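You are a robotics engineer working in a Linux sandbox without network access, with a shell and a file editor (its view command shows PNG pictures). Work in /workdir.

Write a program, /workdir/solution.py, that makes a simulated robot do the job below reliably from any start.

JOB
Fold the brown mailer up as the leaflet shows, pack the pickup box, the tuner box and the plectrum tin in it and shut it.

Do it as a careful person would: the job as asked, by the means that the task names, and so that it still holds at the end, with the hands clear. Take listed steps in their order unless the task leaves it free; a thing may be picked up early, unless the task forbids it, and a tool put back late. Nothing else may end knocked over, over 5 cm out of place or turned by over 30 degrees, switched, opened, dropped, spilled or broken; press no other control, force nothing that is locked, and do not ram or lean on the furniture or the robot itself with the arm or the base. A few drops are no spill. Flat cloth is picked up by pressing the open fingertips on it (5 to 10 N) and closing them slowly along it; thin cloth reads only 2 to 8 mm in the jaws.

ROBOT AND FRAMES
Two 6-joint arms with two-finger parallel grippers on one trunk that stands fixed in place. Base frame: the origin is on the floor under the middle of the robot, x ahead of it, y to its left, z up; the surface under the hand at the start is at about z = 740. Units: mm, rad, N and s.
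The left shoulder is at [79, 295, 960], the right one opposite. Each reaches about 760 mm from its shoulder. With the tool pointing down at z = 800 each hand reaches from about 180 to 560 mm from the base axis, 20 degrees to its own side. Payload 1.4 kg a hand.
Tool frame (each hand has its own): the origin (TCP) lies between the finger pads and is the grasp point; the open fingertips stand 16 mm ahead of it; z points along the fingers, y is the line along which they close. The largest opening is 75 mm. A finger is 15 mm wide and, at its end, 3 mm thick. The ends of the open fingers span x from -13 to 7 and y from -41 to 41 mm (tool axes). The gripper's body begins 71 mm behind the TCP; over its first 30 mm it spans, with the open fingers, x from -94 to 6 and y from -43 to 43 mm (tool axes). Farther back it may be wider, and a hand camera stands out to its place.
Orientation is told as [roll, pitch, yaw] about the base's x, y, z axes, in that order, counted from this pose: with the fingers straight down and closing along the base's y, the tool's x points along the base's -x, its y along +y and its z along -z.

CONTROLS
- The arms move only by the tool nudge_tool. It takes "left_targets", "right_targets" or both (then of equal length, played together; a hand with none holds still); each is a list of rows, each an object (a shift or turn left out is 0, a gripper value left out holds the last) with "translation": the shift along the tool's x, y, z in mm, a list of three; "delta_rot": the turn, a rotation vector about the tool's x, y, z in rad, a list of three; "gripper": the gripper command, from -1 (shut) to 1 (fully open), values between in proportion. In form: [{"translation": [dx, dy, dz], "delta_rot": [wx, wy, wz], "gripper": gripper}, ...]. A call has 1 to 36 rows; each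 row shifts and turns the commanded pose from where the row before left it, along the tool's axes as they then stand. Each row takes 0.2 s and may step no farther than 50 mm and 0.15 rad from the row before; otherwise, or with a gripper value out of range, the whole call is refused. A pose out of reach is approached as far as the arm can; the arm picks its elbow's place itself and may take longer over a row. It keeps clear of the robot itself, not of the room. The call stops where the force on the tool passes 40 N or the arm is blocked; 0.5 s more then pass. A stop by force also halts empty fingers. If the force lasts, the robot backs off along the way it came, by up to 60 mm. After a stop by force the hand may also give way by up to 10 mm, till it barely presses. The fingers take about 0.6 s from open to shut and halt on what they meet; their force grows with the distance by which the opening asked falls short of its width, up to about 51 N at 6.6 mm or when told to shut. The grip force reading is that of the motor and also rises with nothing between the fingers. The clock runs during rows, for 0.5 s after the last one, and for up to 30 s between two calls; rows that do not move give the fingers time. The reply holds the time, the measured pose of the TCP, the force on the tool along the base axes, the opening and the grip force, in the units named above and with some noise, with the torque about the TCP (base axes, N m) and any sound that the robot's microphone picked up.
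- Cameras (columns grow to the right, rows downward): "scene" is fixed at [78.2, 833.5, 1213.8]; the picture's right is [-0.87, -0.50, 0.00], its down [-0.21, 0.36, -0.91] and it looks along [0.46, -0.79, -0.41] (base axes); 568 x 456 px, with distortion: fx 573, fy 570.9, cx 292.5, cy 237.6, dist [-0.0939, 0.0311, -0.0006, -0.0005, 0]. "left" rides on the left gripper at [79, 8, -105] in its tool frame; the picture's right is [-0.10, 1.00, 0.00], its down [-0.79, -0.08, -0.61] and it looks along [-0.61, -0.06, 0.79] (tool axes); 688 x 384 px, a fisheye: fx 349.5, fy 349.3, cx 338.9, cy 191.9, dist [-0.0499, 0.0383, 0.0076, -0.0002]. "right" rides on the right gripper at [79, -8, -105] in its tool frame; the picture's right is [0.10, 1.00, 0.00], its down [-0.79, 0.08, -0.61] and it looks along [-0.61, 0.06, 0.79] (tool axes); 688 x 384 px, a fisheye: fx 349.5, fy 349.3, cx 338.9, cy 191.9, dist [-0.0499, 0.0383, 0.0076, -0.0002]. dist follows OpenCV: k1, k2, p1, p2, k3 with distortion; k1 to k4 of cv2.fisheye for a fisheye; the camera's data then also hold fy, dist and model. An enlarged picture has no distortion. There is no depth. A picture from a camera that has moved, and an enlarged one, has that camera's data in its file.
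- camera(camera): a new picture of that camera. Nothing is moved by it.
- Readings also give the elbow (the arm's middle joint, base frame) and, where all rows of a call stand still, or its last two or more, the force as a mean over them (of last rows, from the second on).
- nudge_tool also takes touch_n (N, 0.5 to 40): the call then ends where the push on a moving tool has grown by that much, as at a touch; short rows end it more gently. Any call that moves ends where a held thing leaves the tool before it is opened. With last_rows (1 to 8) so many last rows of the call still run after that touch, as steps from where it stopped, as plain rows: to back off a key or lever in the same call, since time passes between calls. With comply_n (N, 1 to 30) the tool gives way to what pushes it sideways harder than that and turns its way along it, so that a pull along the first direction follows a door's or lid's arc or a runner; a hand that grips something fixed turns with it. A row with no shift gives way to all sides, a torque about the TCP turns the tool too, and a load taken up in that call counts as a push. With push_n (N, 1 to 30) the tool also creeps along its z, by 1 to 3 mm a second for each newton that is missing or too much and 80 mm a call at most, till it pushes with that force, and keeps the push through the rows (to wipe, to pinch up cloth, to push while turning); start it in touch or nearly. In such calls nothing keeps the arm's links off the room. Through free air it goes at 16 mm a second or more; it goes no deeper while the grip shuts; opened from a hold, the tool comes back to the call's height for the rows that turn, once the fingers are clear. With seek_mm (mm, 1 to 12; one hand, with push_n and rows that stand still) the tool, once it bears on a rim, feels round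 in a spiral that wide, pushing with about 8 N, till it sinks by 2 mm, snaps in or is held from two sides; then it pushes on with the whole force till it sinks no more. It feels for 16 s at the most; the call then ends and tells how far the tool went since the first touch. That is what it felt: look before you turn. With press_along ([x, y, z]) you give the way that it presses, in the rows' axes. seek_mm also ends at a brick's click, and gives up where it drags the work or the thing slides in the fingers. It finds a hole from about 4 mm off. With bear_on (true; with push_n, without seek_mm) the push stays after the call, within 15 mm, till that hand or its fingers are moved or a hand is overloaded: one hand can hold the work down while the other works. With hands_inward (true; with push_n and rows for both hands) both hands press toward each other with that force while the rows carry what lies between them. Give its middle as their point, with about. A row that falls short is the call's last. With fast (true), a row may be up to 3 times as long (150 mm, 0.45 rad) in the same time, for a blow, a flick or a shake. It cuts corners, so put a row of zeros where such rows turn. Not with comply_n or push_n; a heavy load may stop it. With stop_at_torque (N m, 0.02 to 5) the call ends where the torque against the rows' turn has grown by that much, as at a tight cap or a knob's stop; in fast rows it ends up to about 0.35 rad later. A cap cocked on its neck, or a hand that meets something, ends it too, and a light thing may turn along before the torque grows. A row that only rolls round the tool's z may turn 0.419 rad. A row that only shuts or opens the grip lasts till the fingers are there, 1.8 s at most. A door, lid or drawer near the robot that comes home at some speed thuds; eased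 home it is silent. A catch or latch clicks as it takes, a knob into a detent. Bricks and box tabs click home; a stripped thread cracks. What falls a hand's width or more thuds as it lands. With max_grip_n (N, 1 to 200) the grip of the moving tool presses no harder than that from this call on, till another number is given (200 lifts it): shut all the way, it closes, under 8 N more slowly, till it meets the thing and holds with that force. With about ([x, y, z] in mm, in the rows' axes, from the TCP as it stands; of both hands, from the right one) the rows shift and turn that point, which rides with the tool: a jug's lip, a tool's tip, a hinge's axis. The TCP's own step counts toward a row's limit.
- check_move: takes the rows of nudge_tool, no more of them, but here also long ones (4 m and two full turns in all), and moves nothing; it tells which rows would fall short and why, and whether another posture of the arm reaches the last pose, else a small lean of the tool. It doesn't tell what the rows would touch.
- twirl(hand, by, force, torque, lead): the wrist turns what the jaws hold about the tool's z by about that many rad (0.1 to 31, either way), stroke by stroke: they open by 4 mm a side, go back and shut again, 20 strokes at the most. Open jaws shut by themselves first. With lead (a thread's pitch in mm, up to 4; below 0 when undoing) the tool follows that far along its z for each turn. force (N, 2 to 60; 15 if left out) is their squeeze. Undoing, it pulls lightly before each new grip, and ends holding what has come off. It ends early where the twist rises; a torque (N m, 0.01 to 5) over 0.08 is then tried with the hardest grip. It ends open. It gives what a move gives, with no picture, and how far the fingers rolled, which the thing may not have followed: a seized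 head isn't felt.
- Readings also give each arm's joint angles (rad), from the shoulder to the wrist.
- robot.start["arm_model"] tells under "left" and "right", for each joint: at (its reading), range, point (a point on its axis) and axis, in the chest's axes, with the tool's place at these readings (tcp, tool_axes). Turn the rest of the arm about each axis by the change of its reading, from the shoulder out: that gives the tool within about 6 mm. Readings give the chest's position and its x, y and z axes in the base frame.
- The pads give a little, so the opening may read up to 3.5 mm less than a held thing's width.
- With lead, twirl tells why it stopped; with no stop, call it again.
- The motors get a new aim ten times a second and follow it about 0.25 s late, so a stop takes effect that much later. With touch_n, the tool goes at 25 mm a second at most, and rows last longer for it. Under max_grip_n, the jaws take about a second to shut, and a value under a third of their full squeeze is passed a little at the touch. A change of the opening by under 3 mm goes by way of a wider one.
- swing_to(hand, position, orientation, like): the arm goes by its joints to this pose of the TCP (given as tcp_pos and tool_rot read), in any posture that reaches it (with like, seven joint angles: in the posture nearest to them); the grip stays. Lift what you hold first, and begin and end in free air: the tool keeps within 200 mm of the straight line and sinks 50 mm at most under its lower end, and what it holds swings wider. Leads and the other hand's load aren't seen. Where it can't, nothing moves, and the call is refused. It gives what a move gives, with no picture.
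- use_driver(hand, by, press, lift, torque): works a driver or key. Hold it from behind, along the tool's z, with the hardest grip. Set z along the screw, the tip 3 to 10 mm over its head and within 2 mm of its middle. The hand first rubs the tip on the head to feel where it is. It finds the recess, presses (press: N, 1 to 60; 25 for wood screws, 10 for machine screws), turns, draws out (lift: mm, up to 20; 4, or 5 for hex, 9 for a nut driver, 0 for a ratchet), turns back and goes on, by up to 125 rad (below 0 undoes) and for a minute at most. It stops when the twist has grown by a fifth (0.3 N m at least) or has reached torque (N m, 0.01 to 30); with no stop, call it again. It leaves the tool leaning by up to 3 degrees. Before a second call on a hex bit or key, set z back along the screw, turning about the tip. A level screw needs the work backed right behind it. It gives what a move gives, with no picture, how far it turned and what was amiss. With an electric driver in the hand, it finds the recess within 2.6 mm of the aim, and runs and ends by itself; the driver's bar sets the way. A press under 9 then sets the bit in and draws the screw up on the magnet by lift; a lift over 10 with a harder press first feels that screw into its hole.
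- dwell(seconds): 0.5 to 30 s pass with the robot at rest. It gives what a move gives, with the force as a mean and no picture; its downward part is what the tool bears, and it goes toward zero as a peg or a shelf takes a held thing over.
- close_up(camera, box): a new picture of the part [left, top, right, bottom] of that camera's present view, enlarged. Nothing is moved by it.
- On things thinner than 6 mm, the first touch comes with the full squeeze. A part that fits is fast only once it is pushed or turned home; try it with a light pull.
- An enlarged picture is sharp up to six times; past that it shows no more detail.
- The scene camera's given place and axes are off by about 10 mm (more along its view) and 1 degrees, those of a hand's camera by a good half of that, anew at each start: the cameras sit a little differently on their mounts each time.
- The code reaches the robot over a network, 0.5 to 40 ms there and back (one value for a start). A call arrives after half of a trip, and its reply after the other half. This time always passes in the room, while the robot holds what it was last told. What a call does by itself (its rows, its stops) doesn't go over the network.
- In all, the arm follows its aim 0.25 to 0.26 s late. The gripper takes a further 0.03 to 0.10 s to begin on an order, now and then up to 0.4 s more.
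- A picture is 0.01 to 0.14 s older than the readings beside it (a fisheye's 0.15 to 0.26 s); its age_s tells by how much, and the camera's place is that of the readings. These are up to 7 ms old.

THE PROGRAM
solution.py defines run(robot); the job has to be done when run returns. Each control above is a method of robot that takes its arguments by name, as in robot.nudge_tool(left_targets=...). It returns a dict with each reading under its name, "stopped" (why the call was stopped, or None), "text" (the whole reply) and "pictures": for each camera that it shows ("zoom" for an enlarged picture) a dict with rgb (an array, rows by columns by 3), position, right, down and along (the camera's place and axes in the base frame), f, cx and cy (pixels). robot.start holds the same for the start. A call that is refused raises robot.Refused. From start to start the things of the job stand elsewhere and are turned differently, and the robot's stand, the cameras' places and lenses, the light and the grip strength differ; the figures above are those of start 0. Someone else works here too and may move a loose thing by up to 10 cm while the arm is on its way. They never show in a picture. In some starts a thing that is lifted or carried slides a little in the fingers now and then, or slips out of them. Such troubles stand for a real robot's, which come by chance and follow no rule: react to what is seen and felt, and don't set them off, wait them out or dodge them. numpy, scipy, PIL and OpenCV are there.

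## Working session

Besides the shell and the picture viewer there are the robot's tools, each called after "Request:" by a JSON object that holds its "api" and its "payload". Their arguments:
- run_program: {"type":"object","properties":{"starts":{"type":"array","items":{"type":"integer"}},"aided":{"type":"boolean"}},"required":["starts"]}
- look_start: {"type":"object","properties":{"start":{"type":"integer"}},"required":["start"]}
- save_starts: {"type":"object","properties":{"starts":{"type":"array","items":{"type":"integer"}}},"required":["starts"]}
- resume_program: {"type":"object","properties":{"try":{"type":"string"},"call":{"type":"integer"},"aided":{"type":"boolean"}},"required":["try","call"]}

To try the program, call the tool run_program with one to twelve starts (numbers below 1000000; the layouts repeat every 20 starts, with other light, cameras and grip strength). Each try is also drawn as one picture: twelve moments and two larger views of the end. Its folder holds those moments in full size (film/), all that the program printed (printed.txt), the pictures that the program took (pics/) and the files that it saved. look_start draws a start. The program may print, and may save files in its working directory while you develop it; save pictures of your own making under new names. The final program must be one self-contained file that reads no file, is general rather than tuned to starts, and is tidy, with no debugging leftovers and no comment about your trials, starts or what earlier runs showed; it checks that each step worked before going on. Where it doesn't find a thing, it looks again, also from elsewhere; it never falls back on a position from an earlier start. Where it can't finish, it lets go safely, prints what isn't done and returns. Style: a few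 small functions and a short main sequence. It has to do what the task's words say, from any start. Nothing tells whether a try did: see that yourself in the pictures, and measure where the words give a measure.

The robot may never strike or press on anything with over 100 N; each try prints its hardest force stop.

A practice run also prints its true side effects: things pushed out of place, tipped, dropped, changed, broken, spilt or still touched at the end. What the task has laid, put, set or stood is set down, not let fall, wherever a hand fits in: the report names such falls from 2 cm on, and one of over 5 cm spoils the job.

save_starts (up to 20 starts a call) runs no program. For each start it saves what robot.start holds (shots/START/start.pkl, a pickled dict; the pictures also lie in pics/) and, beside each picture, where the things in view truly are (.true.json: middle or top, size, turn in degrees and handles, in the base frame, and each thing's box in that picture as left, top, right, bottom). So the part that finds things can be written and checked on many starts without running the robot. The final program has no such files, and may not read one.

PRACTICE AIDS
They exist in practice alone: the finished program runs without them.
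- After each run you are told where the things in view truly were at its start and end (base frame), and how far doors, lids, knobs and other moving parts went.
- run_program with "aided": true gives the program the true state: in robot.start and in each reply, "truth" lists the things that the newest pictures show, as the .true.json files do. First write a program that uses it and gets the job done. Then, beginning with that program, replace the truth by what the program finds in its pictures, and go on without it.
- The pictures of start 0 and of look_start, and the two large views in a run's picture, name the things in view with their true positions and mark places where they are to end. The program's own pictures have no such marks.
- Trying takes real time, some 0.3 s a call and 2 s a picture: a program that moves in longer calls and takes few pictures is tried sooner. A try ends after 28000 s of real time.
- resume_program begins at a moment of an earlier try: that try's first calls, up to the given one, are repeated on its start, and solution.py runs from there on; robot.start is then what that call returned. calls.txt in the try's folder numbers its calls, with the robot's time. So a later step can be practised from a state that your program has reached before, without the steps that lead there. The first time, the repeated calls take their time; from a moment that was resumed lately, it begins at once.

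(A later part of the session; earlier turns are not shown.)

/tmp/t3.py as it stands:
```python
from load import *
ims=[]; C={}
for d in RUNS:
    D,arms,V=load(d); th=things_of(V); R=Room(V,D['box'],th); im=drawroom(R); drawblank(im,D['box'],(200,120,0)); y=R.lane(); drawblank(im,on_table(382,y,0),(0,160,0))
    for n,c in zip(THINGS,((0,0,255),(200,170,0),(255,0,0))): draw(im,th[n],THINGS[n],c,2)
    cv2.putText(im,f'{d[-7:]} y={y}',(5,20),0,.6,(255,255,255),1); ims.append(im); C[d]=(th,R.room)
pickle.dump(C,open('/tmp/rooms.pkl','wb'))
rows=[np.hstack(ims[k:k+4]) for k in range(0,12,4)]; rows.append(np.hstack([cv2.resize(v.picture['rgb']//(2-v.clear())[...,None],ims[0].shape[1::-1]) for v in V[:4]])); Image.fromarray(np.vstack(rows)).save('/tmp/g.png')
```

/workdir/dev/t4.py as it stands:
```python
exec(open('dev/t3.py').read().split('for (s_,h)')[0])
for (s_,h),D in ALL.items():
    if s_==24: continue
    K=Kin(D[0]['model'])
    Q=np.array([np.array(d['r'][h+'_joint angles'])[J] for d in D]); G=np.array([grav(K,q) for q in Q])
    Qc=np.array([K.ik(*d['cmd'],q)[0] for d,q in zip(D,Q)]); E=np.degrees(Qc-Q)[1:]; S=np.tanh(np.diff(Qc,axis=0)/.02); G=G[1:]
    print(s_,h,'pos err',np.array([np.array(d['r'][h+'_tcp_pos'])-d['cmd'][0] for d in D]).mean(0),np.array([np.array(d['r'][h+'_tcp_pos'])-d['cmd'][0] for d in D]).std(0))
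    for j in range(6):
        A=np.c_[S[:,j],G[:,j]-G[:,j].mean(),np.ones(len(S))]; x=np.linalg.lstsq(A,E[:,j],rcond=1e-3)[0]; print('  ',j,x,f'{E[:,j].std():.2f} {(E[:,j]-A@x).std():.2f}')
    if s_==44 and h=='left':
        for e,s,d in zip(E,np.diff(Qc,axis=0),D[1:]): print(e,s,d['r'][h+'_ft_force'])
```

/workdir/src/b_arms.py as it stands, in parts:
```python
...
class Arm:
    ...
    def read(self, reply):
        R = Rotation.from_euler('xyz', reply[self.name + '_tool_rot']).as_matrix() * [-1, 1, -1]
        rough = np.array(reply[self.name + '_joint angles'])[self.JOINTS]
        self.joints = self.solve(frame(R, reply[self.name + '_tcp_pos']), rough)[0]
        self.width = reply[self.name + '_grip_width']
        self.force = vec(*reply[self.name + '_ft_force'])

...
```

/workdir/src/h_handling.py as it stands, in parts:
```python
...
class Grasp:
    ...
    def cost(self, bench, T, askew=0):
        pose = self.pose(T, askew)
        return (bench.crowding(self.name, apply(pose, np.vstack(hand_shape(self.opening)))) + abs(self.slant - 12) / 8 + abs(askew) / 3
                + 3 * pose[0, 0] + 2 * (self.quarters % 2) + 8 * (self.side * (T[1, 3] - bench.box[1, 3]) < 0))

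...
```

```bash
cd /workdir; cat src/f_things.py src/g_lid.py src/h_handling.py
```

```text
# ---------------------------------------------------------------- the things

THINGS = {'pickup box': (90, 44, 18), 'tuner box': (64, 46, 17), 'plectrum tin': (59, 39, 16)}
COMPASS = vec(*[(cos(angle), sin(angle), 0) for angle in range(0, 360, 15)])


def coloured(view, name):
    """Where a picture surely shows a thing's colour (blue, yellow, red), and how unlike that colour each pixel is."""
    w, r = view.tints()
    sure, unlike = {'pickup box': ((w < -.75) & (r < -.34), np.clip(w, -.6, 0)),
                    'tuner box': ((w - 2 * r > .35) & (w > .3), np.clip(2 * r - w, -.7, -.05)),
                    'plectrum tin': ((r > .3) & (r > 1.2 * w + .1), np.clip(.5 * w - r, -.35, -.03) * 2)}[name]
    return cv2.morphologyEx(sure.astype('u1'), cv2.MORPH_CLOSE, np.ones((5, 5))), unlike.astype('f4')


def corners(size):
    return vec(*[(a / 2, b / 2, c) for a in (-1, 1) for b in (-1, 1) for c in (0, 1)]) * size


def sight_thing(view, name, level=0):
    """Fit a thing's outline to each patch of its colour; gives the best as (the share of the outline seen, frame)."""
    size, eye, best = THINGS[name], view.pose[:3, 3], (0, None)
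    sure, unlike = coloured(view, name)

    def on_top(points):
        return eye + (points - eye) * ((TABLE + level + size[2] - eye[2]) / (points[:, 2:] - eye[2]))

    def shape(x):
        return on_top(apply(on_table(*x), corners(size)) + (0, 0, level))

    def fit(x, normals, spans):
        return least_squares(lambda x: (shape(x) @ normals.T).max(0) - spans, x, loss='cauchy', ftol=1e-3)

    for contour in cv2.findContours(sure, cv2.RETR_EXTERNAL, cv2.CHAIN_APPROX_SIMPLE)[0]:
        hull = cv2.convexHull(contour)
        rays = view.rays(hull[:, 0])
        if cv2.contourArea(hull) < 250 or rays[:, 2].max() > -.3:
            continue
        spans = (on_top(eye + rays) @ COMPASS.T).max(0) + 1.5
        found = min((fit([*(spans @ COMPASS / 12)[:2], yaw], COMPASS, spans) for yaw in (0, 60, 120)), key=lambda f: f.cost)
        for reach in (8, 5, 3):
            ring = cv2.convexHull(shape(found.x)[:, :2].astype('f4'), clockwise=True)[:, 0]
            points, normals = spread(zip(ring, np.roll(ring, -1, 0)), 4, TABLE + level + size[2])
            strips = points[:, None] + normals[:, None] * np.arange(-reach - 3, reach + 3.1, .5)[:, None]
            shifts, good = peaks(np.lib.stride_tricks.sliding_window_view(view.sample(unlike, strips), 13, 1) @ STEP_FILTER, .15)
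            if good.sum() < 12:
                break
            found = fit(found.x, normals[good], ((points * normals).sum(1) + shifts / 2 - reach)[good])
        else:
            best = max(best, ((abs(found.fun) < 2).sum() / len(points), on_table(*found.x) @ frame(p=(0, 0, level))), key=lambda b: b[0])
    return best


def outside(T, size, points):
    """How far points are from a thing, seen from above."""
    return np.linalg.norm(np.maximum(abs(apply(inverse(T), points)[..., :2]) - vec(*size[:2]) / 2, 0), axis=-1)


class Room:
    """The table: how much room each cell has before something that is neither wood nor card nor one of the things."""
    CELLS = grid(np.arange(100, 900, 5), np.arange(-700, 700, 5), TABLE)

    def __init__(self, views, box, things):
        votes = np.zeros(self.CELLS.shape[:2])
        for view in views:
            w, r = view.tints()
            brown = np.where((abs(w - .15) < .25) & (abs(r - .45 * w) < .1), 1, -1.5).astype('f4') * view.clear()
            for name, T in things.items():
                cv2.fillConvexPoly(brown, cv2.convexHull(view.pixels(apply(T, corners(THINGS[name]) * 1.15)).astype('i4')), .1)
            steep = (view.pose[2, 3] - TABLE) / np.linalg.norm(self.CELLS - view.pose[:3, 3], axis=2)
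            votes += np.nan_to_num(view.sample(brown, self.CELLS)) * steep ** 3
        labels = cv2.connectedComponents(cv2.morphologyEx((votes > 0).astype('u1'), cv2.MORPH_OPEN, np.ones((7, 7))))[1]
        free = labels == self.at(box[:3, 3], labels)
        self.room = 5 * (distance_transform_edt(free) - distance_transform_edt(~free))

    def at(self, points, values=None):
        index = np.clip(np.round((points - self.CELLS[0, 0])[..., :2] / 5).astype(int), 0, np.subtract(self.CELLS.shape[:2], 1))
        return (self.room if values is None else values)[index[..., 0], index[..., 1]]

    def lane(self):
        """The y at which to fold: near the robot's middle, with room for a hand at either end of the blank."""
        ys = np.arange(-90, 91, 5)
        ends = grid(np.arange(310, 430, 10), vec(-345, -290, -240, 240, 290), TABLE)
        return max(ys, key=lambda y: min(self.at(ends + (0, y, 0)).min(), 5) - .2 * abs(y - 20))


# ---------------------------------------------------------------- the lid

LEAN = 84
LID = Crease(BACK.at(LEAN, 67.8, behind=0), (1, 0, 0))


def flap_crease(lid):
    return Crease(LID.at(lid, 99.6, behind=0), LID.along(lid), LID.along(lid + 90))


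def wing_crease(side):
    return Crease(LID.at(LEAN, 50, side * 77.1, 0), (0, side, 0), LID.along(LEAN + 90))


SLANT = 65


def lid_hand(rig, side, box):
    """A hand that comes at the lid's edge from the side, one finger in front of the lid and one behind."""
    return Hand(rig, side, box, turn((0, 1, 0), 90 - LEAN) @ leaning(side, SLANT, 0, (0, 1, 0)))


def grip_edge(hand, place):
    """Slip the open fingers over an edge and shut them."""
    pose = hand.at(place)[0]
    hand.go((backed(pose, 105), 60), pose, step=30, free=True)
    hand.go(20, 0, rest=2, tag='gripped')
    if hand.rig[hand.side].width < 1:
        raise Failed('the card is not in the fingers')


def backed(pose, distance):
    return pose @ frame(p=(0, 0, -distance))


def hold_lid(rig, side, box):
    grip_edge(lid_hand(rig, side, box), LID.at(LEAN, 46, side * 68, 0))


def hold_rim(rig, side, box):
    """Press the box down by a side wall's top edge, which lies between the fingertips; gives the way out again."""
    hand = Hand(rig, side, box, leaning(side, 60))
    hand.point = vec(-2, np.sign(hand.R[2, 1]) * 6, 16)
    way = [(*hand.at((0, side * 135, 110)), 12), hand.at((0, side * 95, 77))]
    hand.go(*way, step=30, free=True)
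    hand.go(hand.at((0, side * 81, 75)), hand.at((0, side * 81, 69)), box[:3, :3] @ (0, -3 * side, -22), step=6, tag='hold')
    hand.go((), push_n=20, bear_on=True, press_along=(-rig[side].pose[2, :3]).tolist(), tag='bear')
    return side, way[::-1]


def crease_flap(rig, side, box):
    """Grip the flap and break in the lid's crease and its own."""
    flap, hand = flap_crease(LEAN), lid_hand(rig, side, box)
    grip_edge(hand, flap.at(0, 24, side * 46, 0))
    peek(rig, side)
    held = rig[side].goal
    for lid, angle, force in ((84, 25, -2), (84, 55, -2), (78, 90, -3), (100, 60, 1), (115, 45, 2), (126, 40, 3), (118, 42, 0), (109, 44, 0)):
        hand.go((LID.turned(box, lid - LEAN) @ flap.turned(box, angle) @ held, box[:3, :3] @ LID.force(lid, force)), step=15, tag=f'c{lid}')
    hand.go(44, backed(rig[side].goal, 75), step=25, tag='let go')


def fingertip(hand, opening, front=True):
    """The end of the pad of the finger that is nearer to the robot, or of the other one."""
    return vec(0, np.sign(hand.R[0, 1]) * (-1 if front else 1) * opening / 2, 16)


def wing_grip(rig, side, box, angle, opening, force=0, behind=3, reach=38):
    """The waypoint with the front fingertip on a wing's outer face."""
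    wing, hand = wing_crease(side), lid_hand(rig, side, box)
    hand.point = fingertip(hand, opening)
    return *hand.at(wing.at(angle, reach, 0, behind), wing.force(angle, force)), opening


def fold_wing(rig, side, box):
    """Push a wing round with one finger, then squeeze it toward the lid with both."""
    grip_edge(lid_hand(rig, side, box), wing_crease(side).at(0, 20, behind=0))
    peek(rig, side)
    carry(rig, side, [wing_crease(side).turned(box, angle) for angle in (15, 30, 45, 60, 45, 32)], step=15, tag='bent')
    rig.go(side, 44, backed(rig[side].goal, 65), step=25, tag='let go')
    rig.go(side, wing_grip(rig, side, box, 0, 40, behind=15, reach=90), wing_grip(rig, side, box, 0, 40, behind=12), step=30, free=True, tag='behind')
    for angle, opening in ((40, 45), (70, 55), (100, 52), (120, 42), (140, 31), (160, 17)):
        rig.go(side, wing_grip(rig, side, box, angle, opening, 1.2 * (angle < 130), 6 if angle < 60 else 2), step=10, tag=f'w{angle}')
    rig.go(side, (*wing_grip(rig, side, box, 175, 7)[:2], 0), step=5, rest=2, tag='squeezed')
    note('   N', rig.reply[NAME[side] + '_grasp_force'])


def leave_wings(rig, box):
    rig.move({side: [wing_grip(rig, side, box, angle, opening) for angle, opening in ((140, 33), (110, 50), (80, 55))]
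              + [wing_grip(rig, side, box, 80, 55, behind=60)] for side in NAME}, step=15, tag='off')


def shut_lid(rig, side, box):
    """Lead the flap in with one finger and the lid down with the other, while the other hand backs the box."""
    hand = Hand(rig, side, box, None)

    def on_flap(lid, angle, reach, ahead, opening, force=0, behind=2):
        hand.R = leaning(side, 32, ahead, (0, 1, 0))
        hand.point, flap = fingertip(hand, opening), flap_crease(lid)
        return *hand.at(flap.at(angle, reach, 0, behind), flap.force(angle, force)), opening

    def on_lid(lid, reach, ahead, opening, force=0, behind=2):
        hand.R = leaning(side, 32, ahead, (0, 1, 0))
        hand.point = fingertip(hand, opening, False)
        return *hand.at(LID.at(lid, reach, 0, behind), LID.force(lid, force)), opening

    above = on_flap(106, 44, 54, 0, 74, behind=18)
    hand.go((frame(p=box[:3, 1] * side * 110) @ above[0], 74), above, step=30, free=True, tag='above')
    peek(rig, side)
    for lid, angle, ahead, force in ((118, 50, 0, .7), (128, 62, 4, 1), (132, 78, 8, 1.6), (134, 94, 12, 2.3), (136, 108, 14, 2.8), (140, 114, 16, 3)):
        hand.go(on_flap(lid, angle, 47, ahead, 74, force), step=8, tag=f's{lid}')
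    push = box[:3, :3] @ vec(2, 0, -3)
    hand.go(on_flap(142, 114, 46, 19, 57, 3), (*on_flap(148, 114, 46, 24, 55), push), (*on_flap(155, 113, 45, 30, 54), push), step=3, tag='in')
    shot(rig, 'in', (0, 0, 90), 110)
    hand.go(on_lid(160, 54, 15, 66, 4), step=6, tag='off flap'); shot(rig, 'over', (0, 0, 90), 110)
    hand.go(on_lid(168, 55, 3, 74, 4), on_lid(180, 58, 0, 74, 6), step=8, tag='pressed'); shot(rig, 'pressed', (0, 0, 90), 110)
    hand.go(on_lid(180, 58, 0, 74, behind=100), step=15, tag='off')


# ---------------------------------------------------------------- moving the things

WORK_X = 382


class Bench:
    """What is known of the table: the room on it, the things' frames, and the mailer's frame and angles."""

    def __init__(self, rig, box):
        self.box, self.angles, self.things = box, dict.fromkeys(PANELS, 0), {}
        views = []
        for x, y, ahead in ((300, 120, -8), (420, 120, 15), (420, 230, 15), (330, 230, 0)):
            rig.move({side: [(frame(leaning(side, 0, ahead), (x, side * y, 965)), 75)] for side in NAME}, rest=1)
            views += [rig.look(side) for side in NAME]
        for name in THINGS:
            share, T = max((sight_thing(view, name) for view in views), key=lambda sight: sight[0])
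            self.things[name] = T if share > .55 else search_thing(rig, name, 0)
        self.room = Room(views, box, self.things)
        self.lane = self.room.lane()

    def crowding(self, name, points):
        """How deep points of a hand would be in what stands around a thing."""
        height = np.clip(2 * (15 - self.room.at(points)), -100, 120)
        for other, T in self.things.items():
            if other != name:
                height = np.maximum(height, 30 - 3 * outside(T, THINGS[other], points))
        if self.angles['back'] > 45:
            height = np.maximum(height, 250 - 10 * outside(self.box @ frame(p=(10, 0, 0)), (140, 270), points))
        return np.clip(height + TABLE - points[:, 2], 0, 40).max()


def search_thing(rig, name, lane):
    """Look for a thing from one place after another."""
    for x, y, ahead in ((330, 240, 0), (420, 250, 15), (300, 240, -10), (330, 330, 0), (430, 330, 20)):
        rig.move({side: [(frame(leaning(side, 5, ahead), (x, lane + side * y, 965)), 75)] for side in NAME}, rest=1)
        share, T = max((sight_thing(rig.look(side), name) for side in NAME), key=lambda sight: sight[0])
        if share > .55:
            return T
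    raise Failed(f'the {name} is not to be seen')


def spun(T, degrees):
    return T @ frame(turn((0, 0, 1), degrees))


class Grasp:
    """A hold on a thing: across its width, or after an odd number of quarter turns its length, with the fingers slanting."""

    def __init__(self, name, side, quarters, askew, slant):
        self.name, self.side, self.quarters, self.askew, self.slant = name, side, quarters, askew, slant
        self.width = THINGS[name][1 - quarters % 2]
        self.opening = min(75, self.width + 22 + abs(askew) / 2)
        self.packs = quarters % 2 == 0 and 10 < slant < 35
        R = leaning(side, 0, slant)
        self.hold = frame(R, (*-(R @ (-5, 0, 10))[:2], 3.5 - (R @ lowest_tip(R, 0))[2]))

    def pose(self, T, askew=0):
        return spun(T, 90 * self.quarters + askew) @ self.hold

    def cost(self, bench, T, askew=0):
        pose = self.pose(T, askew)
        return (bench.crowding(self.name, apply(pose, np.vstack(hand_shape(self.opening)))) + abs(self.slant - 12) / 8 + abs(askew) / 3
                + 3 * pose[0, 0] + 2 * (self.quarters % 2) + 8 * (self.side * (T[1, 3] - bench.box[1, 3]) < 0))

    def in_reach(self, rig, T, askew=0):
        pose = self.pose(T, askew)
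        return rig[self.side].reaches(backed(pose, 90), frame(p=(0, 0, 35)) @ pose, frame(p=(6, 0, 0)) @ pose)


def grasps(rig, bench, name, packing):
    """The holds on a thing that are in reach, best first."""
    T = bench.things[name]
    holds = [Grasp(name, side, quarters, askew, slant) for side in NAME for quarters in range(4) for askew in (0, -18, 18)
             for slant in (0, 12, 22, 32, 42) if THINGS[name][1 - quarters % 2] + abs(askew) < 66]
    holds.sort(key=lambda hold: hold.cost(bench, T, hold.askew) + 14 * (packing and not hold.packs))
    return (hold for hold in holds if hold.in_reach(rig, T, hold.askew))


def keep_out(bench, wing=None):
    """Distance of each cell from where the mailer and the hands will come low over the table."""
    work, outline = on_table(WORK_X, bench.lane, 0), [(u, v, 0) for u, v in mirrored(OUTLINE)]
    zones = [apply(work, corners((length, 2 * v, 0))[[0, 2, 6, 4]] + (u, 0, 0)) for u, length, v in ((-15, 100, 290), (5, 220, 190), (75, 350, 160))]
    if wing:
        zones += [apply(blend(bench.box, flat_station(bench), share), outline) for share in np.linspace(0, 1, 6)]
        zones += [apply(bench.box, corners((90, 100, 0))[[0, 2, 6, 4]] + (195, wing * 130, 0))]
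        zones += [apply(work, corners((190, 458, 0))[[0, 2, 6, 4]] - (40, 0, 0))]
    mask = np.ones(Room.CELLS.shape[:2], 'u1')
    for zone in zones:
        cv2.fillPoly(mask, [np.round((zone - Room.CELLS[0, 0])[:, 1::-1] / 5).astype('i4')], 0)
    return 5 * distance_transform_edt(mask)


def flat_station(bench):
    """Where the blank is laid square to the robot: no nearer to the leaflet than need be."""
    return on_table(np.clip(bench.box[0, 3], 300, 345), bench.lane, 0)


def footprint(name, T):
    size = THINGS[name]
    return apply(T, grid(np.linspace(-.5, .5, 5) * size[0], np.linspace(-.5, .5, 3) * size[1], 0).reshape(-1, 3))


def free_spot(rig, bench, hold, spare):
    """A place out of the way at which a held thing can be put down, and later be taken for packing."""
    name, here = hold.name, bench.things[hold.name]

    def merit(T):
        points = footprint(name, T)
        gaps = [outside(other, THINGS[key], points).min() - 14 for key, other in bench.things.items() if key != name]
        margin = min(bench.room.at(points).min() - 10, bench.room.at(points, spare).min(), *gaps)
        return min(margin, 20) - np.linalg.norm(T[:2, 3] - here[:2, 3]) / 50 - 3 * abs(T[1, 0])

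    spots = [on_table(x, bench.lane + hold.side * v, yaw) for x in range(290, 640, 10) for v in range(180, 400, 10) for yaw in (0, 45, 90, 135)]
    spots = [spun(T, half) for T in sorted(spots, key=merit, reverse=True)[:250] for half in (0, 180)]
    spots.sort(key=lambda T: hold.cost(bench, T) / 2 - merit(T))
    for T in spots:
        if hold.in_reach(rig, T) and any(Grasp(name, hold.side, q, 0, slant).in_reach(rig, T) for q in (0, 2) for slant in (12, 25)):
            return T
    raise Failed(f'there is no room to put the {name} aside')


def pry_side(rig, box):
    """The side whose wing is better within reach."""
    def miss(side):
        pose = box @ tool(vec(190, side * 141, 0), leaning(side, 45))
        return rig[side].joints_for(pose, rig[side].at)[1] + pose[0, 3] / 10
    return min(NAME, key=miss)
```

```bash
cd /workdir; cat dev/devlib.py dev/fake.py dev/load.py dev/rec.py dev/last.sh dev/py; for e in 21 22 24 25 26; do echo "## e$e"; cat dev/e$e.py; done; cat /tmp/t4.py; ls src dev
```

```text
# ---------------------------------------------------------------- DEV
import pickle, builtins, os
from PIL import Image
np.set_printoptions(precision=1,suppress=True,linewidth=200)
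_LOG=open('log.txt','w')
def note(*a): builtins.print(*[f'{x:.1f}' if isinstance(x,float) else x for x in a],file=_LOG,flush=True)
QUIET=[0]; TR={}; S={}; FAR=[]
def far(*a): FAR.append(a)
def short(k): return ''.join(w[0] for w in k.split())
def tr(r):
    T={t['name'].replace('brown mailer ',''):t for t in r.get('truth',[])}; TR.update(T)
    out=[]
    for k,t in T.items():
        if 'now' in t and abs(t['now']-S.get(('ang',k),0))>1.5: S['ang',k]=t['now']; out.append(f"{short(k)}={t['now']:.0f}")
        if k in('brown mailer','pickup box','tuner box','plectrum tin'):
            s=f"{short(k)}@{t['centre'][0]:.0f},{t['centre'][1]:.0f},{t['centre'][2]:.0f},{t['yaw']+90:.0f},{t['tilt']}"
            if s!=S.get(('pos',k)): S['pos',k]=s; out.append(s)
    return ' '.join(out)
class Spy:
    def __init__(s,robot): s._r=robot; s.start=robot.start; s.Refused=robot.Refused; s.n=0
    def __getattr__(s,k):
        def f(**kw):
            r=s.last=getattr(s._r,k)(**kw); s.n+=1
            if r.get('stopped') and 'left the tool' in r['stopped']: note(f'   [{s.n}] left the tool')
            return r
        return f
_move=Rig.move
def move(s,paths,tag='',**k):
    err=None
    try: ok=_move(s,paths,**k)
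    except Failed as e: ok=False; err=e
    r=s.reply; f=lambda a:','.join(f'{x:.0f}' for x in a); B=S.get('box',np.eye(4))
    t=tr(r); snd=[l for l in r['text'].split('\n') if 'sound' in l or 'heard' in l]
    if tag or (t and not QUIET[0]) or not ok or snd:
        note(f'[{s.robot.n}]{tag}',*[f"{NAME[h][0]}:{f(apply(inverse(B)@s[h].pose,TIP))} e{f(B[:3,:3].T@(s[h].pose-s[h].goal)[:3,3])} F{f(B[:3,:3].T@s[h].force)} w{s[h].width:.0f}" for h in (NAME if S.get('both') else paths)],*snd,t)
    if FAR: note('   FAR',len(FAR),*max(FAR,key=lambda a:a[2])); FAR.clear()
    if not ok: note('   STOP',r['stopped'],[l for l in r['text'].split('\n') if not l.startswith(('left_','right_','chest','time_s')) and 'joints allow' not in l])
    S['hist'][s.robot.n]=dict(arms={h:(a.errors,a.aim,a.opening,a.sent,a.push) for h,a in s.arms.items()},S={k:v for k,v in S.items() if k not in('hist','rig')},TR=dict(TR),t=r['time_s'])
    pickle.dump(S['hist'],open('hist.pkl','wb'))
    if err: raise err
    return ok
Rig.move=move
def begin(robot,run=None,call=None):
    rig=S['rig']=Rig(Spy(robot)); S['hist']={}
    if run:
        H=pickle.load(open(f'/workdir/runs/{run}/hist.pkl','rb')); n=max(k for k in H if k<=call); h=H[n]
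        for sd,a in rig.arms.items(): v=h['arms'][sd]; a.errors,a.aim,a.opening,a.sent,a.push=v if len(v)>3 else (*v,v[1],np.zeros(3)); a.sent=np.r_[a.sent[:6],a.opening]
        S.update(h['S']); TR.update(h['TR']); rig.robot.n=call; S['hist']={k:v for k,v in H.items() if k<=n}; note('resumed',n)
    else:
        S['scene']=robot.start['pictures']['scene']; tr(robot.start)
        S['box']=calibrate(rig); t=TR.get('brown mailer')
        if t: S['W']=S['box']@inverse(on_table(*t['centre'][:2],t['yaw']+90))
        rig.go(LEFT,75,tag='calibrated')
    S['strict']=1
    return rig
def truebox():
    S.setdefault('W',S['box']@inverse(on_table(350,23,2)))
    t=TR['brown mailer']; S['box']=S['W']@on_table(*t['centre'][:2],t['yaw']+90); return S['box']
def shot(rig,name,X=(0,0,50),half=170):
    if S.get('fake'): return
    v=View(S['scene']); X=apply(S['box'],X); c=v.pixels(X); h=half*v.picture['f']/apply(inverse(v.pose),X)[2]; H,W=v.light.shape
    r=rig.robot.close_up(camera='scene',box=[int(x) for x in(max(0,c[0]-h*1.25),max(0,c[1]-h),min(W,c[0]+h*1.25),min(H,c[1]+h))])
    im=r['pictures']['zoom']['rgb']; im=np.clip((im/255.)**.8*255*1.15,0,255).astype('u1')
    Image.fromarray(im).save(f's{rig.robot.n:03d}_{name}.png'); t=tr(r)
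    if t: note(f'[{rig.robot.n}]pic {name}',t)
    return View(r['pictures']['zoom'])
def hand(rig,side,name):
    if S.get('fake'): return
    v=rig.look(side); Image.fromarray(v.picture['rgb']).save(f's{rig.robot.n:03d}_{name}.png'); t=tr(rig.robot.last)
    if t: note(f'[{rig.robot.n}]pic {name}',t)
    return v
def now(name):
    t=TR.get(name); return t['now'] if t else np.nan
def peek(rig,side):
    if not S.get('fake'): rig.look(side); tr(rig.robot.last)
def tipshot(rig,side,name,c=None,half=22):
    if S.get('fake'): return
    if c is None:
        v=rig.look(side); c=v.pixels(apply(rig[side].pose,S['tip']))
    r=rig.robot.close_up(camera=NAME[side],box=[int(x) for x in(c[0]-half*1.8,c[1]-half,c[0]+half*1.8,c[1]+half)]); tr(r)
    Image.fromarray(r['pictures']['zoom']['rgb']).save(f's{rig.robot.n:03d}_{name}.png'); return c
def canreach(rig,side,T):
    """ask the controller about a straight move from the present aim"""
    a=rig[side]; q,miss=a.joints_for(T)
    if miss>2: return f'ik{miss:.0f}'
    step=inverse(a.chain(a.sent[:6])[0])@a.chain(q)[0]
    t=rig.robot.check_move(**{NAME[side]+'_targets':[{'translation':step[:3,3].tolist(),'delta_rot':rotvec(step[:3,:3]).tolist()}]})['text']
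    import re
    m=re.search(r'row \d+: ([^\n;.]*)',t)
    return m.group(1)[-28:] if m else 'ok'

def guarded(f):
    def run(robot):
        try: f(robot)
        except Failed as e: note('FAILED',str(e)[:80]); shot(S.pop('rig'),'failed',(0,0,70),190)
    return run

def ang(rig,side,t):
    r=rig.reply; n=NAME[side]; a=[now(f'{n} {k}') for k in('outer wall','wall top','inner wall')]
    tab=88+68*cos(a[0])+7*cos(a[0]+a[1])+69*cos(sum(a)),1.5+68*sin(a[0])+7*sin(a[0]+a[1])+69*sin(sum(a))
    note('  ',t,vec(*a),'tab %.1f %.1f'%tab,'N',r[n+'_grasp_force'],'w',rig[side].width,'walls',now('front wall'),now('back wall'))

def pack_view(v):
    return dict(picture=v.picture,pose=v.pose,side=v.arm.side if v.arm else 0)
"""fake.py run call : dry run of solution.py with perfect arms from a resumed state"""
import sys,pickle,os,numpy as np
run,call=sys.argv[1],int(sys.argv[2]); os.makedirs('/tmp/fk',exist_ok=True); os.chdir('/tmp/fk')
G={}; exec(compile(open('/workdir/solution.py').read(),'solution.py','exec'),G)
H=pickle.load(open(f'/workdir/runs/{run}/hist.pkl','rb')); h=H[call]
st=pickle.load(open(f"/workdir/shots/{int(run.split('start')[1])%20}/start.pkl",'rb'))
class Fake:
    Refused=ValueError
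    def __init__(s):
        s.arms={sd:G['Arm'](sd,st) for sd in(1,-1)}; s.t=h['t']
        for sd,a in s.arms.items(): v=h['arms'][sd]; a.joints=v[3][:6] if len(v)>3 else v[1]; a.width=v[2]
        s.start={**st,**s.reply()}
    def reply(s):
        r={'stopped':None,'text':'','time_s':s.t}
        for a in s.arms.values():
            T=a.chain(a.joints)[0]; n=a.name; q=np.zeros(7); q[a.JOINTS]=a.joints
            r.update({n+'_tcp_pos':T[:3,3],n+'_tool_rot':G['Rotation'].from_matrix(T[:3,:3]*[-1,1,-1]).as_euler('xyz'),n+'_joint angles':q,n+'_grip_width':a.width,n+'_ft_force':[0,0,0],n+'_grasp_force':0})
        return r
    def dwell(s,seconds): return s.reply()
    def nudge_tool(s,**k):
        for a in s.arms.values():
            for row in k.get(a.name+'_targets',[]):
                t,w=np.array(row['translation']),np.array(row.get('delta_rot',[0,0,0]))
                assert np.linalg.norm(t)<=50 and np.linalg.norm(w)<=.15,row
                a.joints=a.solve(a.chain(a.joints)[0]@G['offset'](np.r_[t,w]),a.joints)[0]
                if "gripper" in row: a.width=max(2,(row["gripper"]+1)*37.5)
        s.t+=1; return s.reply()
G['S']['fake']=1
try: G['run'](Fake())
finally:
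    L=open('log.txt').read().split('\n')
    for i,l in enumerate(L):
        if 'FAR' in l: print(L[i-1][:50],l)
    print('dry run done',L[-2][:30])
import sys; sys.path.insert(0,'/workdir/dev')
from clear import *
from PIL import Image
def load(d):
    D=pickle.load(open(d+'/views.pkl','rb')); st=pickle.load(open(f"/workdir/shots/{int(d.split('start')[1])%20}/start.pkl",'rb'))
    arms={s:Arm(s,st) for s in NAME}; V=[]
    for s in NAME: arms[s].errors=D['errors'][s]
    for p in D['V']:
        v=View(p['picture']); v.pose=p['pose']; v.arm=a=arms[p['side']]; v.opening=75; v.hand=v.pose@inverse(a.true_camera(a.joints,View(st['pictures'][a.name]).given))@a.pose; V.append(v)
    for v in V[-2:]:
        g=apply(D['box'],grid(np.arange(-45,110,5),np.arange(-70,70,5),3)); v.arm.card=[np.nanmedian(v.sample(m,g)) for m in(v.warmth,v.redness)]
    return D,arms,V
RUNS=sorted(glob.glob('/workdir/runs/073_start*'),key=lambda d:int(d.split('start')[1]))
def things_of(V): return {n:max((sight_thing(v,n) for v in V),key=lambda b:b[0])[1] for n in THINGS}
def px(X): return np.int32(np.c_[(700-X[:,1])/3,(800-X[:,0])/3])
def draw(im,T,size,col,w=1): cv2.polylines(im,[px(apply(T,corners(size)[[0,2,6,4]]))],True,col,w)
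def drawblank(im,B,col): cv2.polylines(im,[px(apply(B,[(u,v,0) for u,v in mirrored(OUTLINE)]))],True,col,1)
def drawroom(R):
    g=grid(np.arange(800,100,-3),np.arange(700,-700,-3),740); r=R.at(g)
    return np.ascontiguousarray(np.dstack([np.where(r>0,np.clip(170+r*2,0,255),90)]*3).astype('u1'))
import sys; sys.path.insert(0,'/workdir/dev')
import clear
from clear import *
class A_:
    width=3
    def __init__(s): s.goal=np.eye(4)
    @property
    def pose(s): return s.goal
class Rec:
    def __init__(s): s.a={1:A_(),-1:A_()}; s.o={1:0,-1:0}; s.L=[]; s.reply={'left_grasp_force':0,'right_grasp_force':0}; s.robot=s; s.step=''
    def dwell(s,**k): pass
    def take(s,r): pass
    def __getitem__(s,k): return s.a[k]
    def go(s,side,*path,tag='',**k): s.move({side:path},tag=tag)
    def move(s,paths,tag='',**k):
        for side,path in paths.items():
            for w in path:
                T=None
                for p in w if isinstance(w,tuple) else (w,):
                    if np.ndim(p)==2: T=p
                    elif np.ndim(p)==0: s.o[side]=p
                if T is not None: s.a[side].goal=T; s.L.append((s.step,tag,side,T,s.o[side]))
def chain(B,s=-1):
    r=Rec()
    for name,f in (('wing',lambda:pinch_wing(r,s,B)),('start',lambda:start_walls(r,s,B)),('back',lambda:fold_back(r,s,B)),('front',lambda:fold_front(r,s,B)),
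       ('hwall',lambda:let_up(r,hold_wall(r,-s,B))),('fear',lambda:fold_ear(r,s,B,FRONT)),('bear',lambda:fold_ear(r,s,B,BACK)),('flat',lambda:flatten_wing(r,s,B)),('side',lambda:fold_side(r,s,B)),
       ('hlid',lambda:hold_lid(r,-s,B)),('lwing',lambda:fold_wing(r,s,B)),('rim',lambda:hold_rim(r,-s,B)),('flap',lambda:crease_flap(r,s,B)),('shut',lambda:shut_lid(r,s,B))):
        r.step=name; f()
    return r.L
if __name__=='__main__':
  for x in (345,382):
    for y in (-100,-50,0,50,100):
        B=on_table(x,y,0); out={}
        for st,tag,side,T,o in chain(B):
            m=ARM[side].joints_for(T,ARM[side].at)[1]
            if m>2: out[st]=max(out.get(st,0),round(m))
        print(x,y,out)
  B=on_table(382,0,0); Hm={}
  for st,tag,side,T,o in chain(B):
    P=np.vstack(list(parts(inverse(B)@T,o,side,B)[0].values())); P=P*[1,-1 if side<0 else 1,1]
    H=Hm.setdefault(st,np.full((22,18),999.))
    i=((P[:,0]+150)//20).astype(int); j=((P[:,1]-100)//20).astype(int); k=(i>=0)&(i<22)&(j>=0)&(j<18)
    np.minimum.at(H,(i[k],j[k]),P[k,2])
  for grp in (('wing','start','back'),('front','fear','bear','flat','side'),('hlid','lwing','rim','flap','shut','hwall')):
    H=np.min([Hm[g] for g in grp],0); print(grp); print('   v',*[f'{100+20*j:3d}' for j in range(18)])
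    for i in range(21,-1,-1):
        if H[i].min()<130: print(f'{-150+20*i:4d}',*[f'{h:3.0f}' if h<130 else '  .' for h in H[i]])
#!/bin/bash
# last.sh cols width glob [n-th last]
cd /workdir; d=$(ls -d runs/*|sort -V|tail -${4:-1}|head -1); echo $d; cat $d/log.txt 2>/dev/null| cut -c1-200|tail -${TAIL:-200}; python3 dev/sheet.py /tmp/g.png $1 $2 $(ls -v $d/$3)
#!/bin/bash
PYTHONPATH=/workdir/dev:$PYTHONPATH exec python3 "$@"
## e21
@guarded
def run(robot):
    rig=begin(robot,'046_start4',71); B=truebox(); s=RIGHT
    fold_front(rig,s,B); B=truebox()
    for s in (LEFT,RIGHT):
        stand_by(rig,s,B)
        H=hold_open(rig,-s,B)
        for wall in (FRONT,BACK):
            fold_ear(rig,s,B,wall); B=truebox()
        stand_by(rig,s,B); let_up(rig,H)
    shot(rig,'ears',(0,0,50),130); B=truebox()
    H=hold_down(rig,-s,B,(6,-s*34),inward=30,ahead=16)
    right_walls(rig,s,B); shot(rig,'up',(0,0,50),130); B=truebox()
    stand_by(rig,s,B)
    fold_side(rig,s,B)
## e22
@guarded
def run(robot):
    rig=begin(robot,'056_start4',171); B=truebox(); s=RIGHT; peek(rig,LEFT)
    h=Hand(rig,LEFT,B,leaning(LEFT,42,0,(0,1,0))); H=LEFT,[(*h.at((-54,40,44)),36),h.at((-56,80,115))]
    lock_side(rig,s,B); stand_by(rig,s,B); let_up(rig,H); stand_by(rig,-s,B); B=truebox(); s=LEFT
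    H=hold_wall(rig,-s,B); peek(rig,s); B=truebox()
    fold_side(rig,s,B); stand_by(rig,s,B); let_up(rig,H); stand_by(rig,-s,B); B=truebox()
    shot(rig,'box',(0,0,50),130)
## e24
@guarded
def run(robot):
    rig=begin(robot,'058_start4',222); B=truebox(); s=RIGHT
    for h in NAME: rig.go(h,B@tool(vec(-45,h*195,130),leaning(h,25,10,(0,1,0))),free=True)
    hold_lid(rig,-s,B); B=truebox()
    fold_wing(rig,s,B); shot(rig,'wing',(30,0,120),130)
    rig.go(-s,40,backed(rig[-s].goal,95),step=25,free=True,tag='H off'); B=truebox()
    fold_wing(rig,-s,B); B=truebox(); leave_wings(rig,B); shot(rig,'wings',(30,0,120),130)
    B=truebox(); crease_flap(rig,s,B); shot(rig,'flap',(30,0,120),130)
    for h in NAME: stand_by(rig,h,B)
    B=truebox(); shut_lid(rig,s,B)
    for h in NAME: stand_by(rig,h,B)
    rig.take(rig.robot.dwell(seconds=10)); shot(rig,'end',(0,0,60),110)
## e25
@guarded
def run(robot):
    rig=begin(robot,'061_start4',254); s=RIGHT; set_crease(rig); B=truebox(); leave_wings(rig,B); peek(rig,s); B=truebox()
    stand_by(rig,-s,B); H=hold_rim(rig,-s,B)
    B=truebox(); crease_flap(rig,s,B); shot(rig,'flap',(30,0,120),130)
    S['both']=1; B=truebox(); shut_lid(rig,s,B); let_up(rig,H)
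    rig.go(s,B@tool(vec(-60,s*60,225),leaning(s,35,10,(0,1,0))))
    rig.take(rig.robot.dwell(seconds=10)); shot(rig,'end',(0,0,60),110)
## e26
@guarded
def run(robot):
    rig=begin(robot); V=[]; T={}
    for x,y,z,ahead in ((330,230,965,0),(420,230,960,15),(420,120,960,15),(300,120,975,-8)):
        rig.move({s:[(frame(leaning(s,0,ahead),(x,s*y,z)),75)] for s in NAME},rest=1,tag='scan')
        for s in NAME: V.append(pack_view(rig.look(s))); tr(rig.robot.last)
    pickle.dump(dict(V=V,TR=TR,box=S['box'],errors={s:rig[s].errors for s in NAME}),open('views.pkl','wb'))
from load import *
import time
ims=[]; C=pickle.load(open('/tmp/rooms.pkl','rb'))
for d in RUNS:
    D,arms,V=load(d); b=Bench.__new__(Bench); b.things=dict(C[d][0]); b.box=D['box']; b.angles={'back':0}; R=b.room=Room(V,b.box,b.things); b.lane=y=R.lane()
    im=drawroom(R); wing=pry_side(arms,b.box); spare=keep_out(b,wing); out=[]
    im[R.at(grid(np.arange(800,100,-3),np.arange(700,-700,-3),740),spare)==0]=(255,220,220); drawblank(im,b.box,(200,120,0))
    for n,c in zip(THINGS,((0,0,255),(200,170,0),(255,0,0))):
        draw(im,b.things[n],THINGS[n],c,1); t0=time.time(); m=R.at(footprint(n,b.things[n]),spare).min()
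        f=lambda g:f'q{g.quarters}a{g.askew}s{g.slant}c{g.cost(b,b.things[n],g.askew):.0f}'+('' if g.side==(1 if n[1]=='i' else -1) else 'X')
        g=next(grasps(arms,b,n,True),None); s=f'{n[:3]} m{m:.0f} '+(f(g) if g else 'NONE')
        if m<5 or not g.packs:
            g=next(grasps(arms,b,n,False)); s+=' stage '+f(g); T=b.things[n]=free_spot(arms,b,g,spare); draw(im,T,THINGS[n],c,2); s+=f' ->m{R.at(footprint(n,T),spare).min():.0f},r{R.at(footprint(n,T)).min():.0f},c{g.cost(b,T):.0f}'
        out.append(s+f' {time.time()-t0:.0f}s')
    b.box=on_table(382,y,0); b.angles['back']=85
    print(d[-7:],wing,' | '.join(out),'|| pack',*[(lambda g:f(g)+'!'*(not g.packs))(next(grasps(arms,b,n,True))) for n in THINGS])
    cv2.putText(im,f'{d[-7:]} y={y}',(5,220),0,.6,(255,255,255),1); ims.append(im)
Image.fromarray(np.vstack([np.hstack(ims[k:k+4]) for k in range(0,12,4)])).save('/tmp/g.png')
dev:
__pycache__
clear.py
devlib.py
e1.py
e10.py
e11.py
e12.py
e13.py
e14.py
e15.py
e16.py
e17.py
e18.py
e19.py
e2.py
e20.py
e21.py
e22.py
e23.py
e24.py
e25.py
e26.py
e3.py
e4.py
e5.py
e6.py
e7.py
e8.py
e9.py
fake.py
kin.py
last.sh
lay.pkl
lay.py
lib0.py
load.py
mk.sh
off.py
py
rec.py
sheet.py
t1.py
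t2.py
t3.py
t4.py
t5.py
vis.py

src:
a_geometry.py
b_arms.py
c_model.py
c_views.py
d_blank.py
e_fold.py
f_things.py
g_lid.py
h_handling.py
```

```bash
cd /workdir; python3 - <<'E'
import re
p='src/h_handling.py'; s=open(p).read()
s=s.replace("    return 5 * distance_transform_edt(mask)\n","    return 5 * (distance_transform_edt(mask) - distance_transform_edt(1 - mask))\n")
s=s.replace("range(180, 400, 10)","range(150, 420, 10)")
open(p,'w').write(s)
p='/tmp/t4.py'; s=open(p).read()
s=s.replace("f=lambda g:f'q{g.quarters}a{g.askew}s{g.slant}c{g.cost(b,b.things[n],g.askew):.0f}'+('' if g.side==(1 if n[1]=='i' else -1) else 'X')","f=lambda g:f'q{g.quarters}a{g.askew}s{g.slant}c{g.cost(b,b.things[g.name],g.askew):.0f}'+('' if g.side==(1 if g.name[1]=='i' else -1) else 'X')")
s=s.replace("spare)==0]","spare)<=0]")
open(p,'w').write(s)
E
cp /tmp/t4.py dev/t4.py; cat dev/clear.py | head -30; time dev/py dev/t4.py
```

```text
"""offline clearance of the hand against the folded mailer"""
import pickle,numpy as np,glob
G={'far':lambda *a:0,'S':{'fake':1},'note':print}
for f in sorted(glob.glob('/workdir/src/[a-y]_*.py')): exec(compile(open(f).read(),f,'exec'),G)
globals().update(G)
np.set_printoptions(precision=1,suppress=True,linewidth=200)
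ST=pickle.load(open('/workdir/shots/4/start.pkl','rb')); ARM={s:Arm(s,ST) for s in (1,-1)}
def boxpts(x,y,z,d=4):
    ax=[np.linspace(a,b,max(2,int(abs(b-a)/d)+1)) for a,b in (x,y,z)]; P=np.stack(np.meshgrid(*ax,indexing='ij'),-1); m=np.ones(P.shape[:3],bool); m[1:-1,1:-1,1:-1]=0; return P[m]
def cyl(c,a,r,l0,l1):
    a=unit(a); e=unit(np.cross(a,(.3,.5,.81))); f=np.cross(a,e); t=np.linspace(0,6.283,36)
    return np.array([c+a*l+q*(e*np.cos(k)+f*np.sin(k)) for l in np.linspace(l0,l1,int(abs(l1-l0)/5)+2) for k in t for q in ((r,) if l not in(l0,l1) else (r,r*.66,r*.33))])
def parts(T,o,side,B):
    fin=[]
    for z in np.arange(16,-72,-3.):
        x0=np.interp(-z,[-16,0,20,40,56,71],[-8,-20,-35,-55,-97,-97]); t=np.interp(-z,[-16,0,20,40,60],[2,6.5,12,19,24])
        for x in np.linspace(x0,4,int((4-x0)/4)+2):
            for y in (o/2,o/2+t): fin+=[(x,y,z),(x,-y,z)]
    fin=np.array(fin)
    P={'tip':fin[fin[:,2]>-5],'fin':fin[fin[:,2]<=-5],'body':boxpts((-97,5),(-43,43),(-71,-92)),'motor':cyl(vec(-46,0,0),(0,0,1),30,-92,-200),
       'cam':np.vstack([boxpts((-20,70),(-6,6),(-119,-131)),boxpts((67,102),(side*8-17,side*8+17),(-105,-142))])}
    P={k:apply(T,v) for k,v in P.items()}
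    a=ARM[side]; q,miss=a.joints_for(B@T,a.at); _,pts,axes=a.chain(q); Bi=inverse(B)
    z=T[:3,2]; ax=Bi[:3,:3]@axes[4]; c=apply(T,(-44,0,-166))
    if ax@(c-apply(Bi,a.points[0]))<0: ax=-ax
    P['wrist']=cyl(c,ax,30,0,100)
    return P,miss,q
def dist(P,M,outline):
    p=apply(inverse(M),P); poly=np.array(outline,float); a,b=poly,np.roll(poly,-1,0); e=b-a
    r=p[:,None,:2]-a; t=np.clip((r*e).sum(2)/(e*e).sum(1),0,1); d=np.linalg.norm(r-t[...,None]*e,axis=2).min(1)
_start0 -1 pic m5 q0a0s22c1 0s | tun m-38 q2a0s12c2 stage q3a0s12c0 ->m10,r25,c-1 2s | ple m-71 q0a0s12c-3 stage q0a0s12c-3 ->m-5,r5,c-3 2s || pack q0a0s22c1 q2a18s12c5 q0a0s12c-3
_start1 -1 pic m-40 q0a0s12c-2 stage q0a0s12c-2 ->m20,r39,c-3 1s | tun m-45 q2a0s12c-0 stage q3a0s12c-1 ->m25,r30,c2 2s | ple m-15 q0a-18s12c8 stage q3a0s12c-0 ->m43,r30,c2 2s || pack q0a0s12c-3 q0a0s12c-3 q0a0s12c-3
_start2 1 pic m74 q0a0s22c-0 0s | tun m-80 q0a0s22c15 stage q0a0s22c15 ->m11,r21,c-1 2s | ple m5 q2a18s32c11 0s || pack q0a0s22c-0 q0a-18s22c13 q2a18s32c11
_start3 -1 pic m-25 q0a0s12c-3 stage q0a0s12c-3 ->m20,r57,c-3 2s | tun m-10 q0a0s12c-2 stage q0a0s12c-2 ->m25,r35,c-3 2s | ple m-57 q0a0s12c14 stage q0a0s12c14 ->m25,r80,c-3 2s || pack q0a0s12c-3 q0a0s12c-3 q0a0s12c-3
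_start5 1 pic m-20 q0a0s22c0 stage q0a0s22c0 ->m10,r20,c-2 2s | tun m-36 q2a0s12c-0 stage q2a0s12c-0 ->m25,r54,c-3 2s | ple m5 q0a0s12c-1 0s || pack q0a0s22c-2 q2a0s12c-3 q0a0s12c-1
_start7 1 pic m-5 q0a0s32c1 stage q0a0s32c1 ->m30,r70,c-0 1s | tun m35 q2a18s12c8 0s | ple m39 q3a0s32c2 stage q3a0s32c2 ->m25,r34,c4 3s || pack q0a0s22c-2 q2a18s12c8 q0a0s12c-3
_start9 -1 pic m-56 q0a0s12c-3 stage q0a0s12c-3 ->m20,r70,c-3 1s | tun m55 q0a0s22c4 0s | ple m-35 q0a0s12c12 stage q3a0s12c1 ->m25,r30,c2 1s || pack q0a0s12c-3 q0a0s22c4 q0a0s12c-3
start11 1 pic m34 q0a0s12c-3 0s | tun m-75 q2a-18s22c23 stage q3a0s12c21 ->m25,r34,c2 1s | ple m15 q0a18s12c16 0s || pack q0a0s12c-3 q0a0s12c-3 q0a18s12c16
start12 -1 pic m-30 q0a0s12c-1 stage q0a0s12c-1 ->m20,r46,c-3 2s | tun m10 q0a0s12c-3 0s | ple m70 q0a-18s12c3 0s || pack q0a0s12c-3 q0a0s12c-3 q0a-18s12c3
start13 -1 pic m-45 q0a0s12c-3 stage q0a0s12c-3 ->m15,r32,c-2 1s | tun m-61 q0a0s12c-2 stage q0a0s12c-2 ->m25,r30,c-3 1s | ple m7 q0a0s12c-2 0s || pack q2a18s0c9! q0a0s12c-3 q0a0s12c-2
start14 1 pic m-35 q0a0s12c-3 stage q0a0s12c-3 ->m20,r75,c-3 1s | tun m30 q0a0s12c-0 0s | ple m80 q0a-18s32c11 0s || pack q0a0s12c-3 q0a0s12c-0 q0a-18s32c11
start17 -1 pic m-30 q0a0s12c-1 stage q0a0s12c-1 ->m20,r50,c-3 1s | tun m25 q0a0s12c-3 0s | ple m-5 q3a0s12c-1 stage q3a0s12c-1 ->m25,r32,c2 2s || pack q0a0s12c-3 q0a0s12c-3 q0a0s12c-3
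real	0m42.213s
user	0m41.390s
sys	0m0.808s
```

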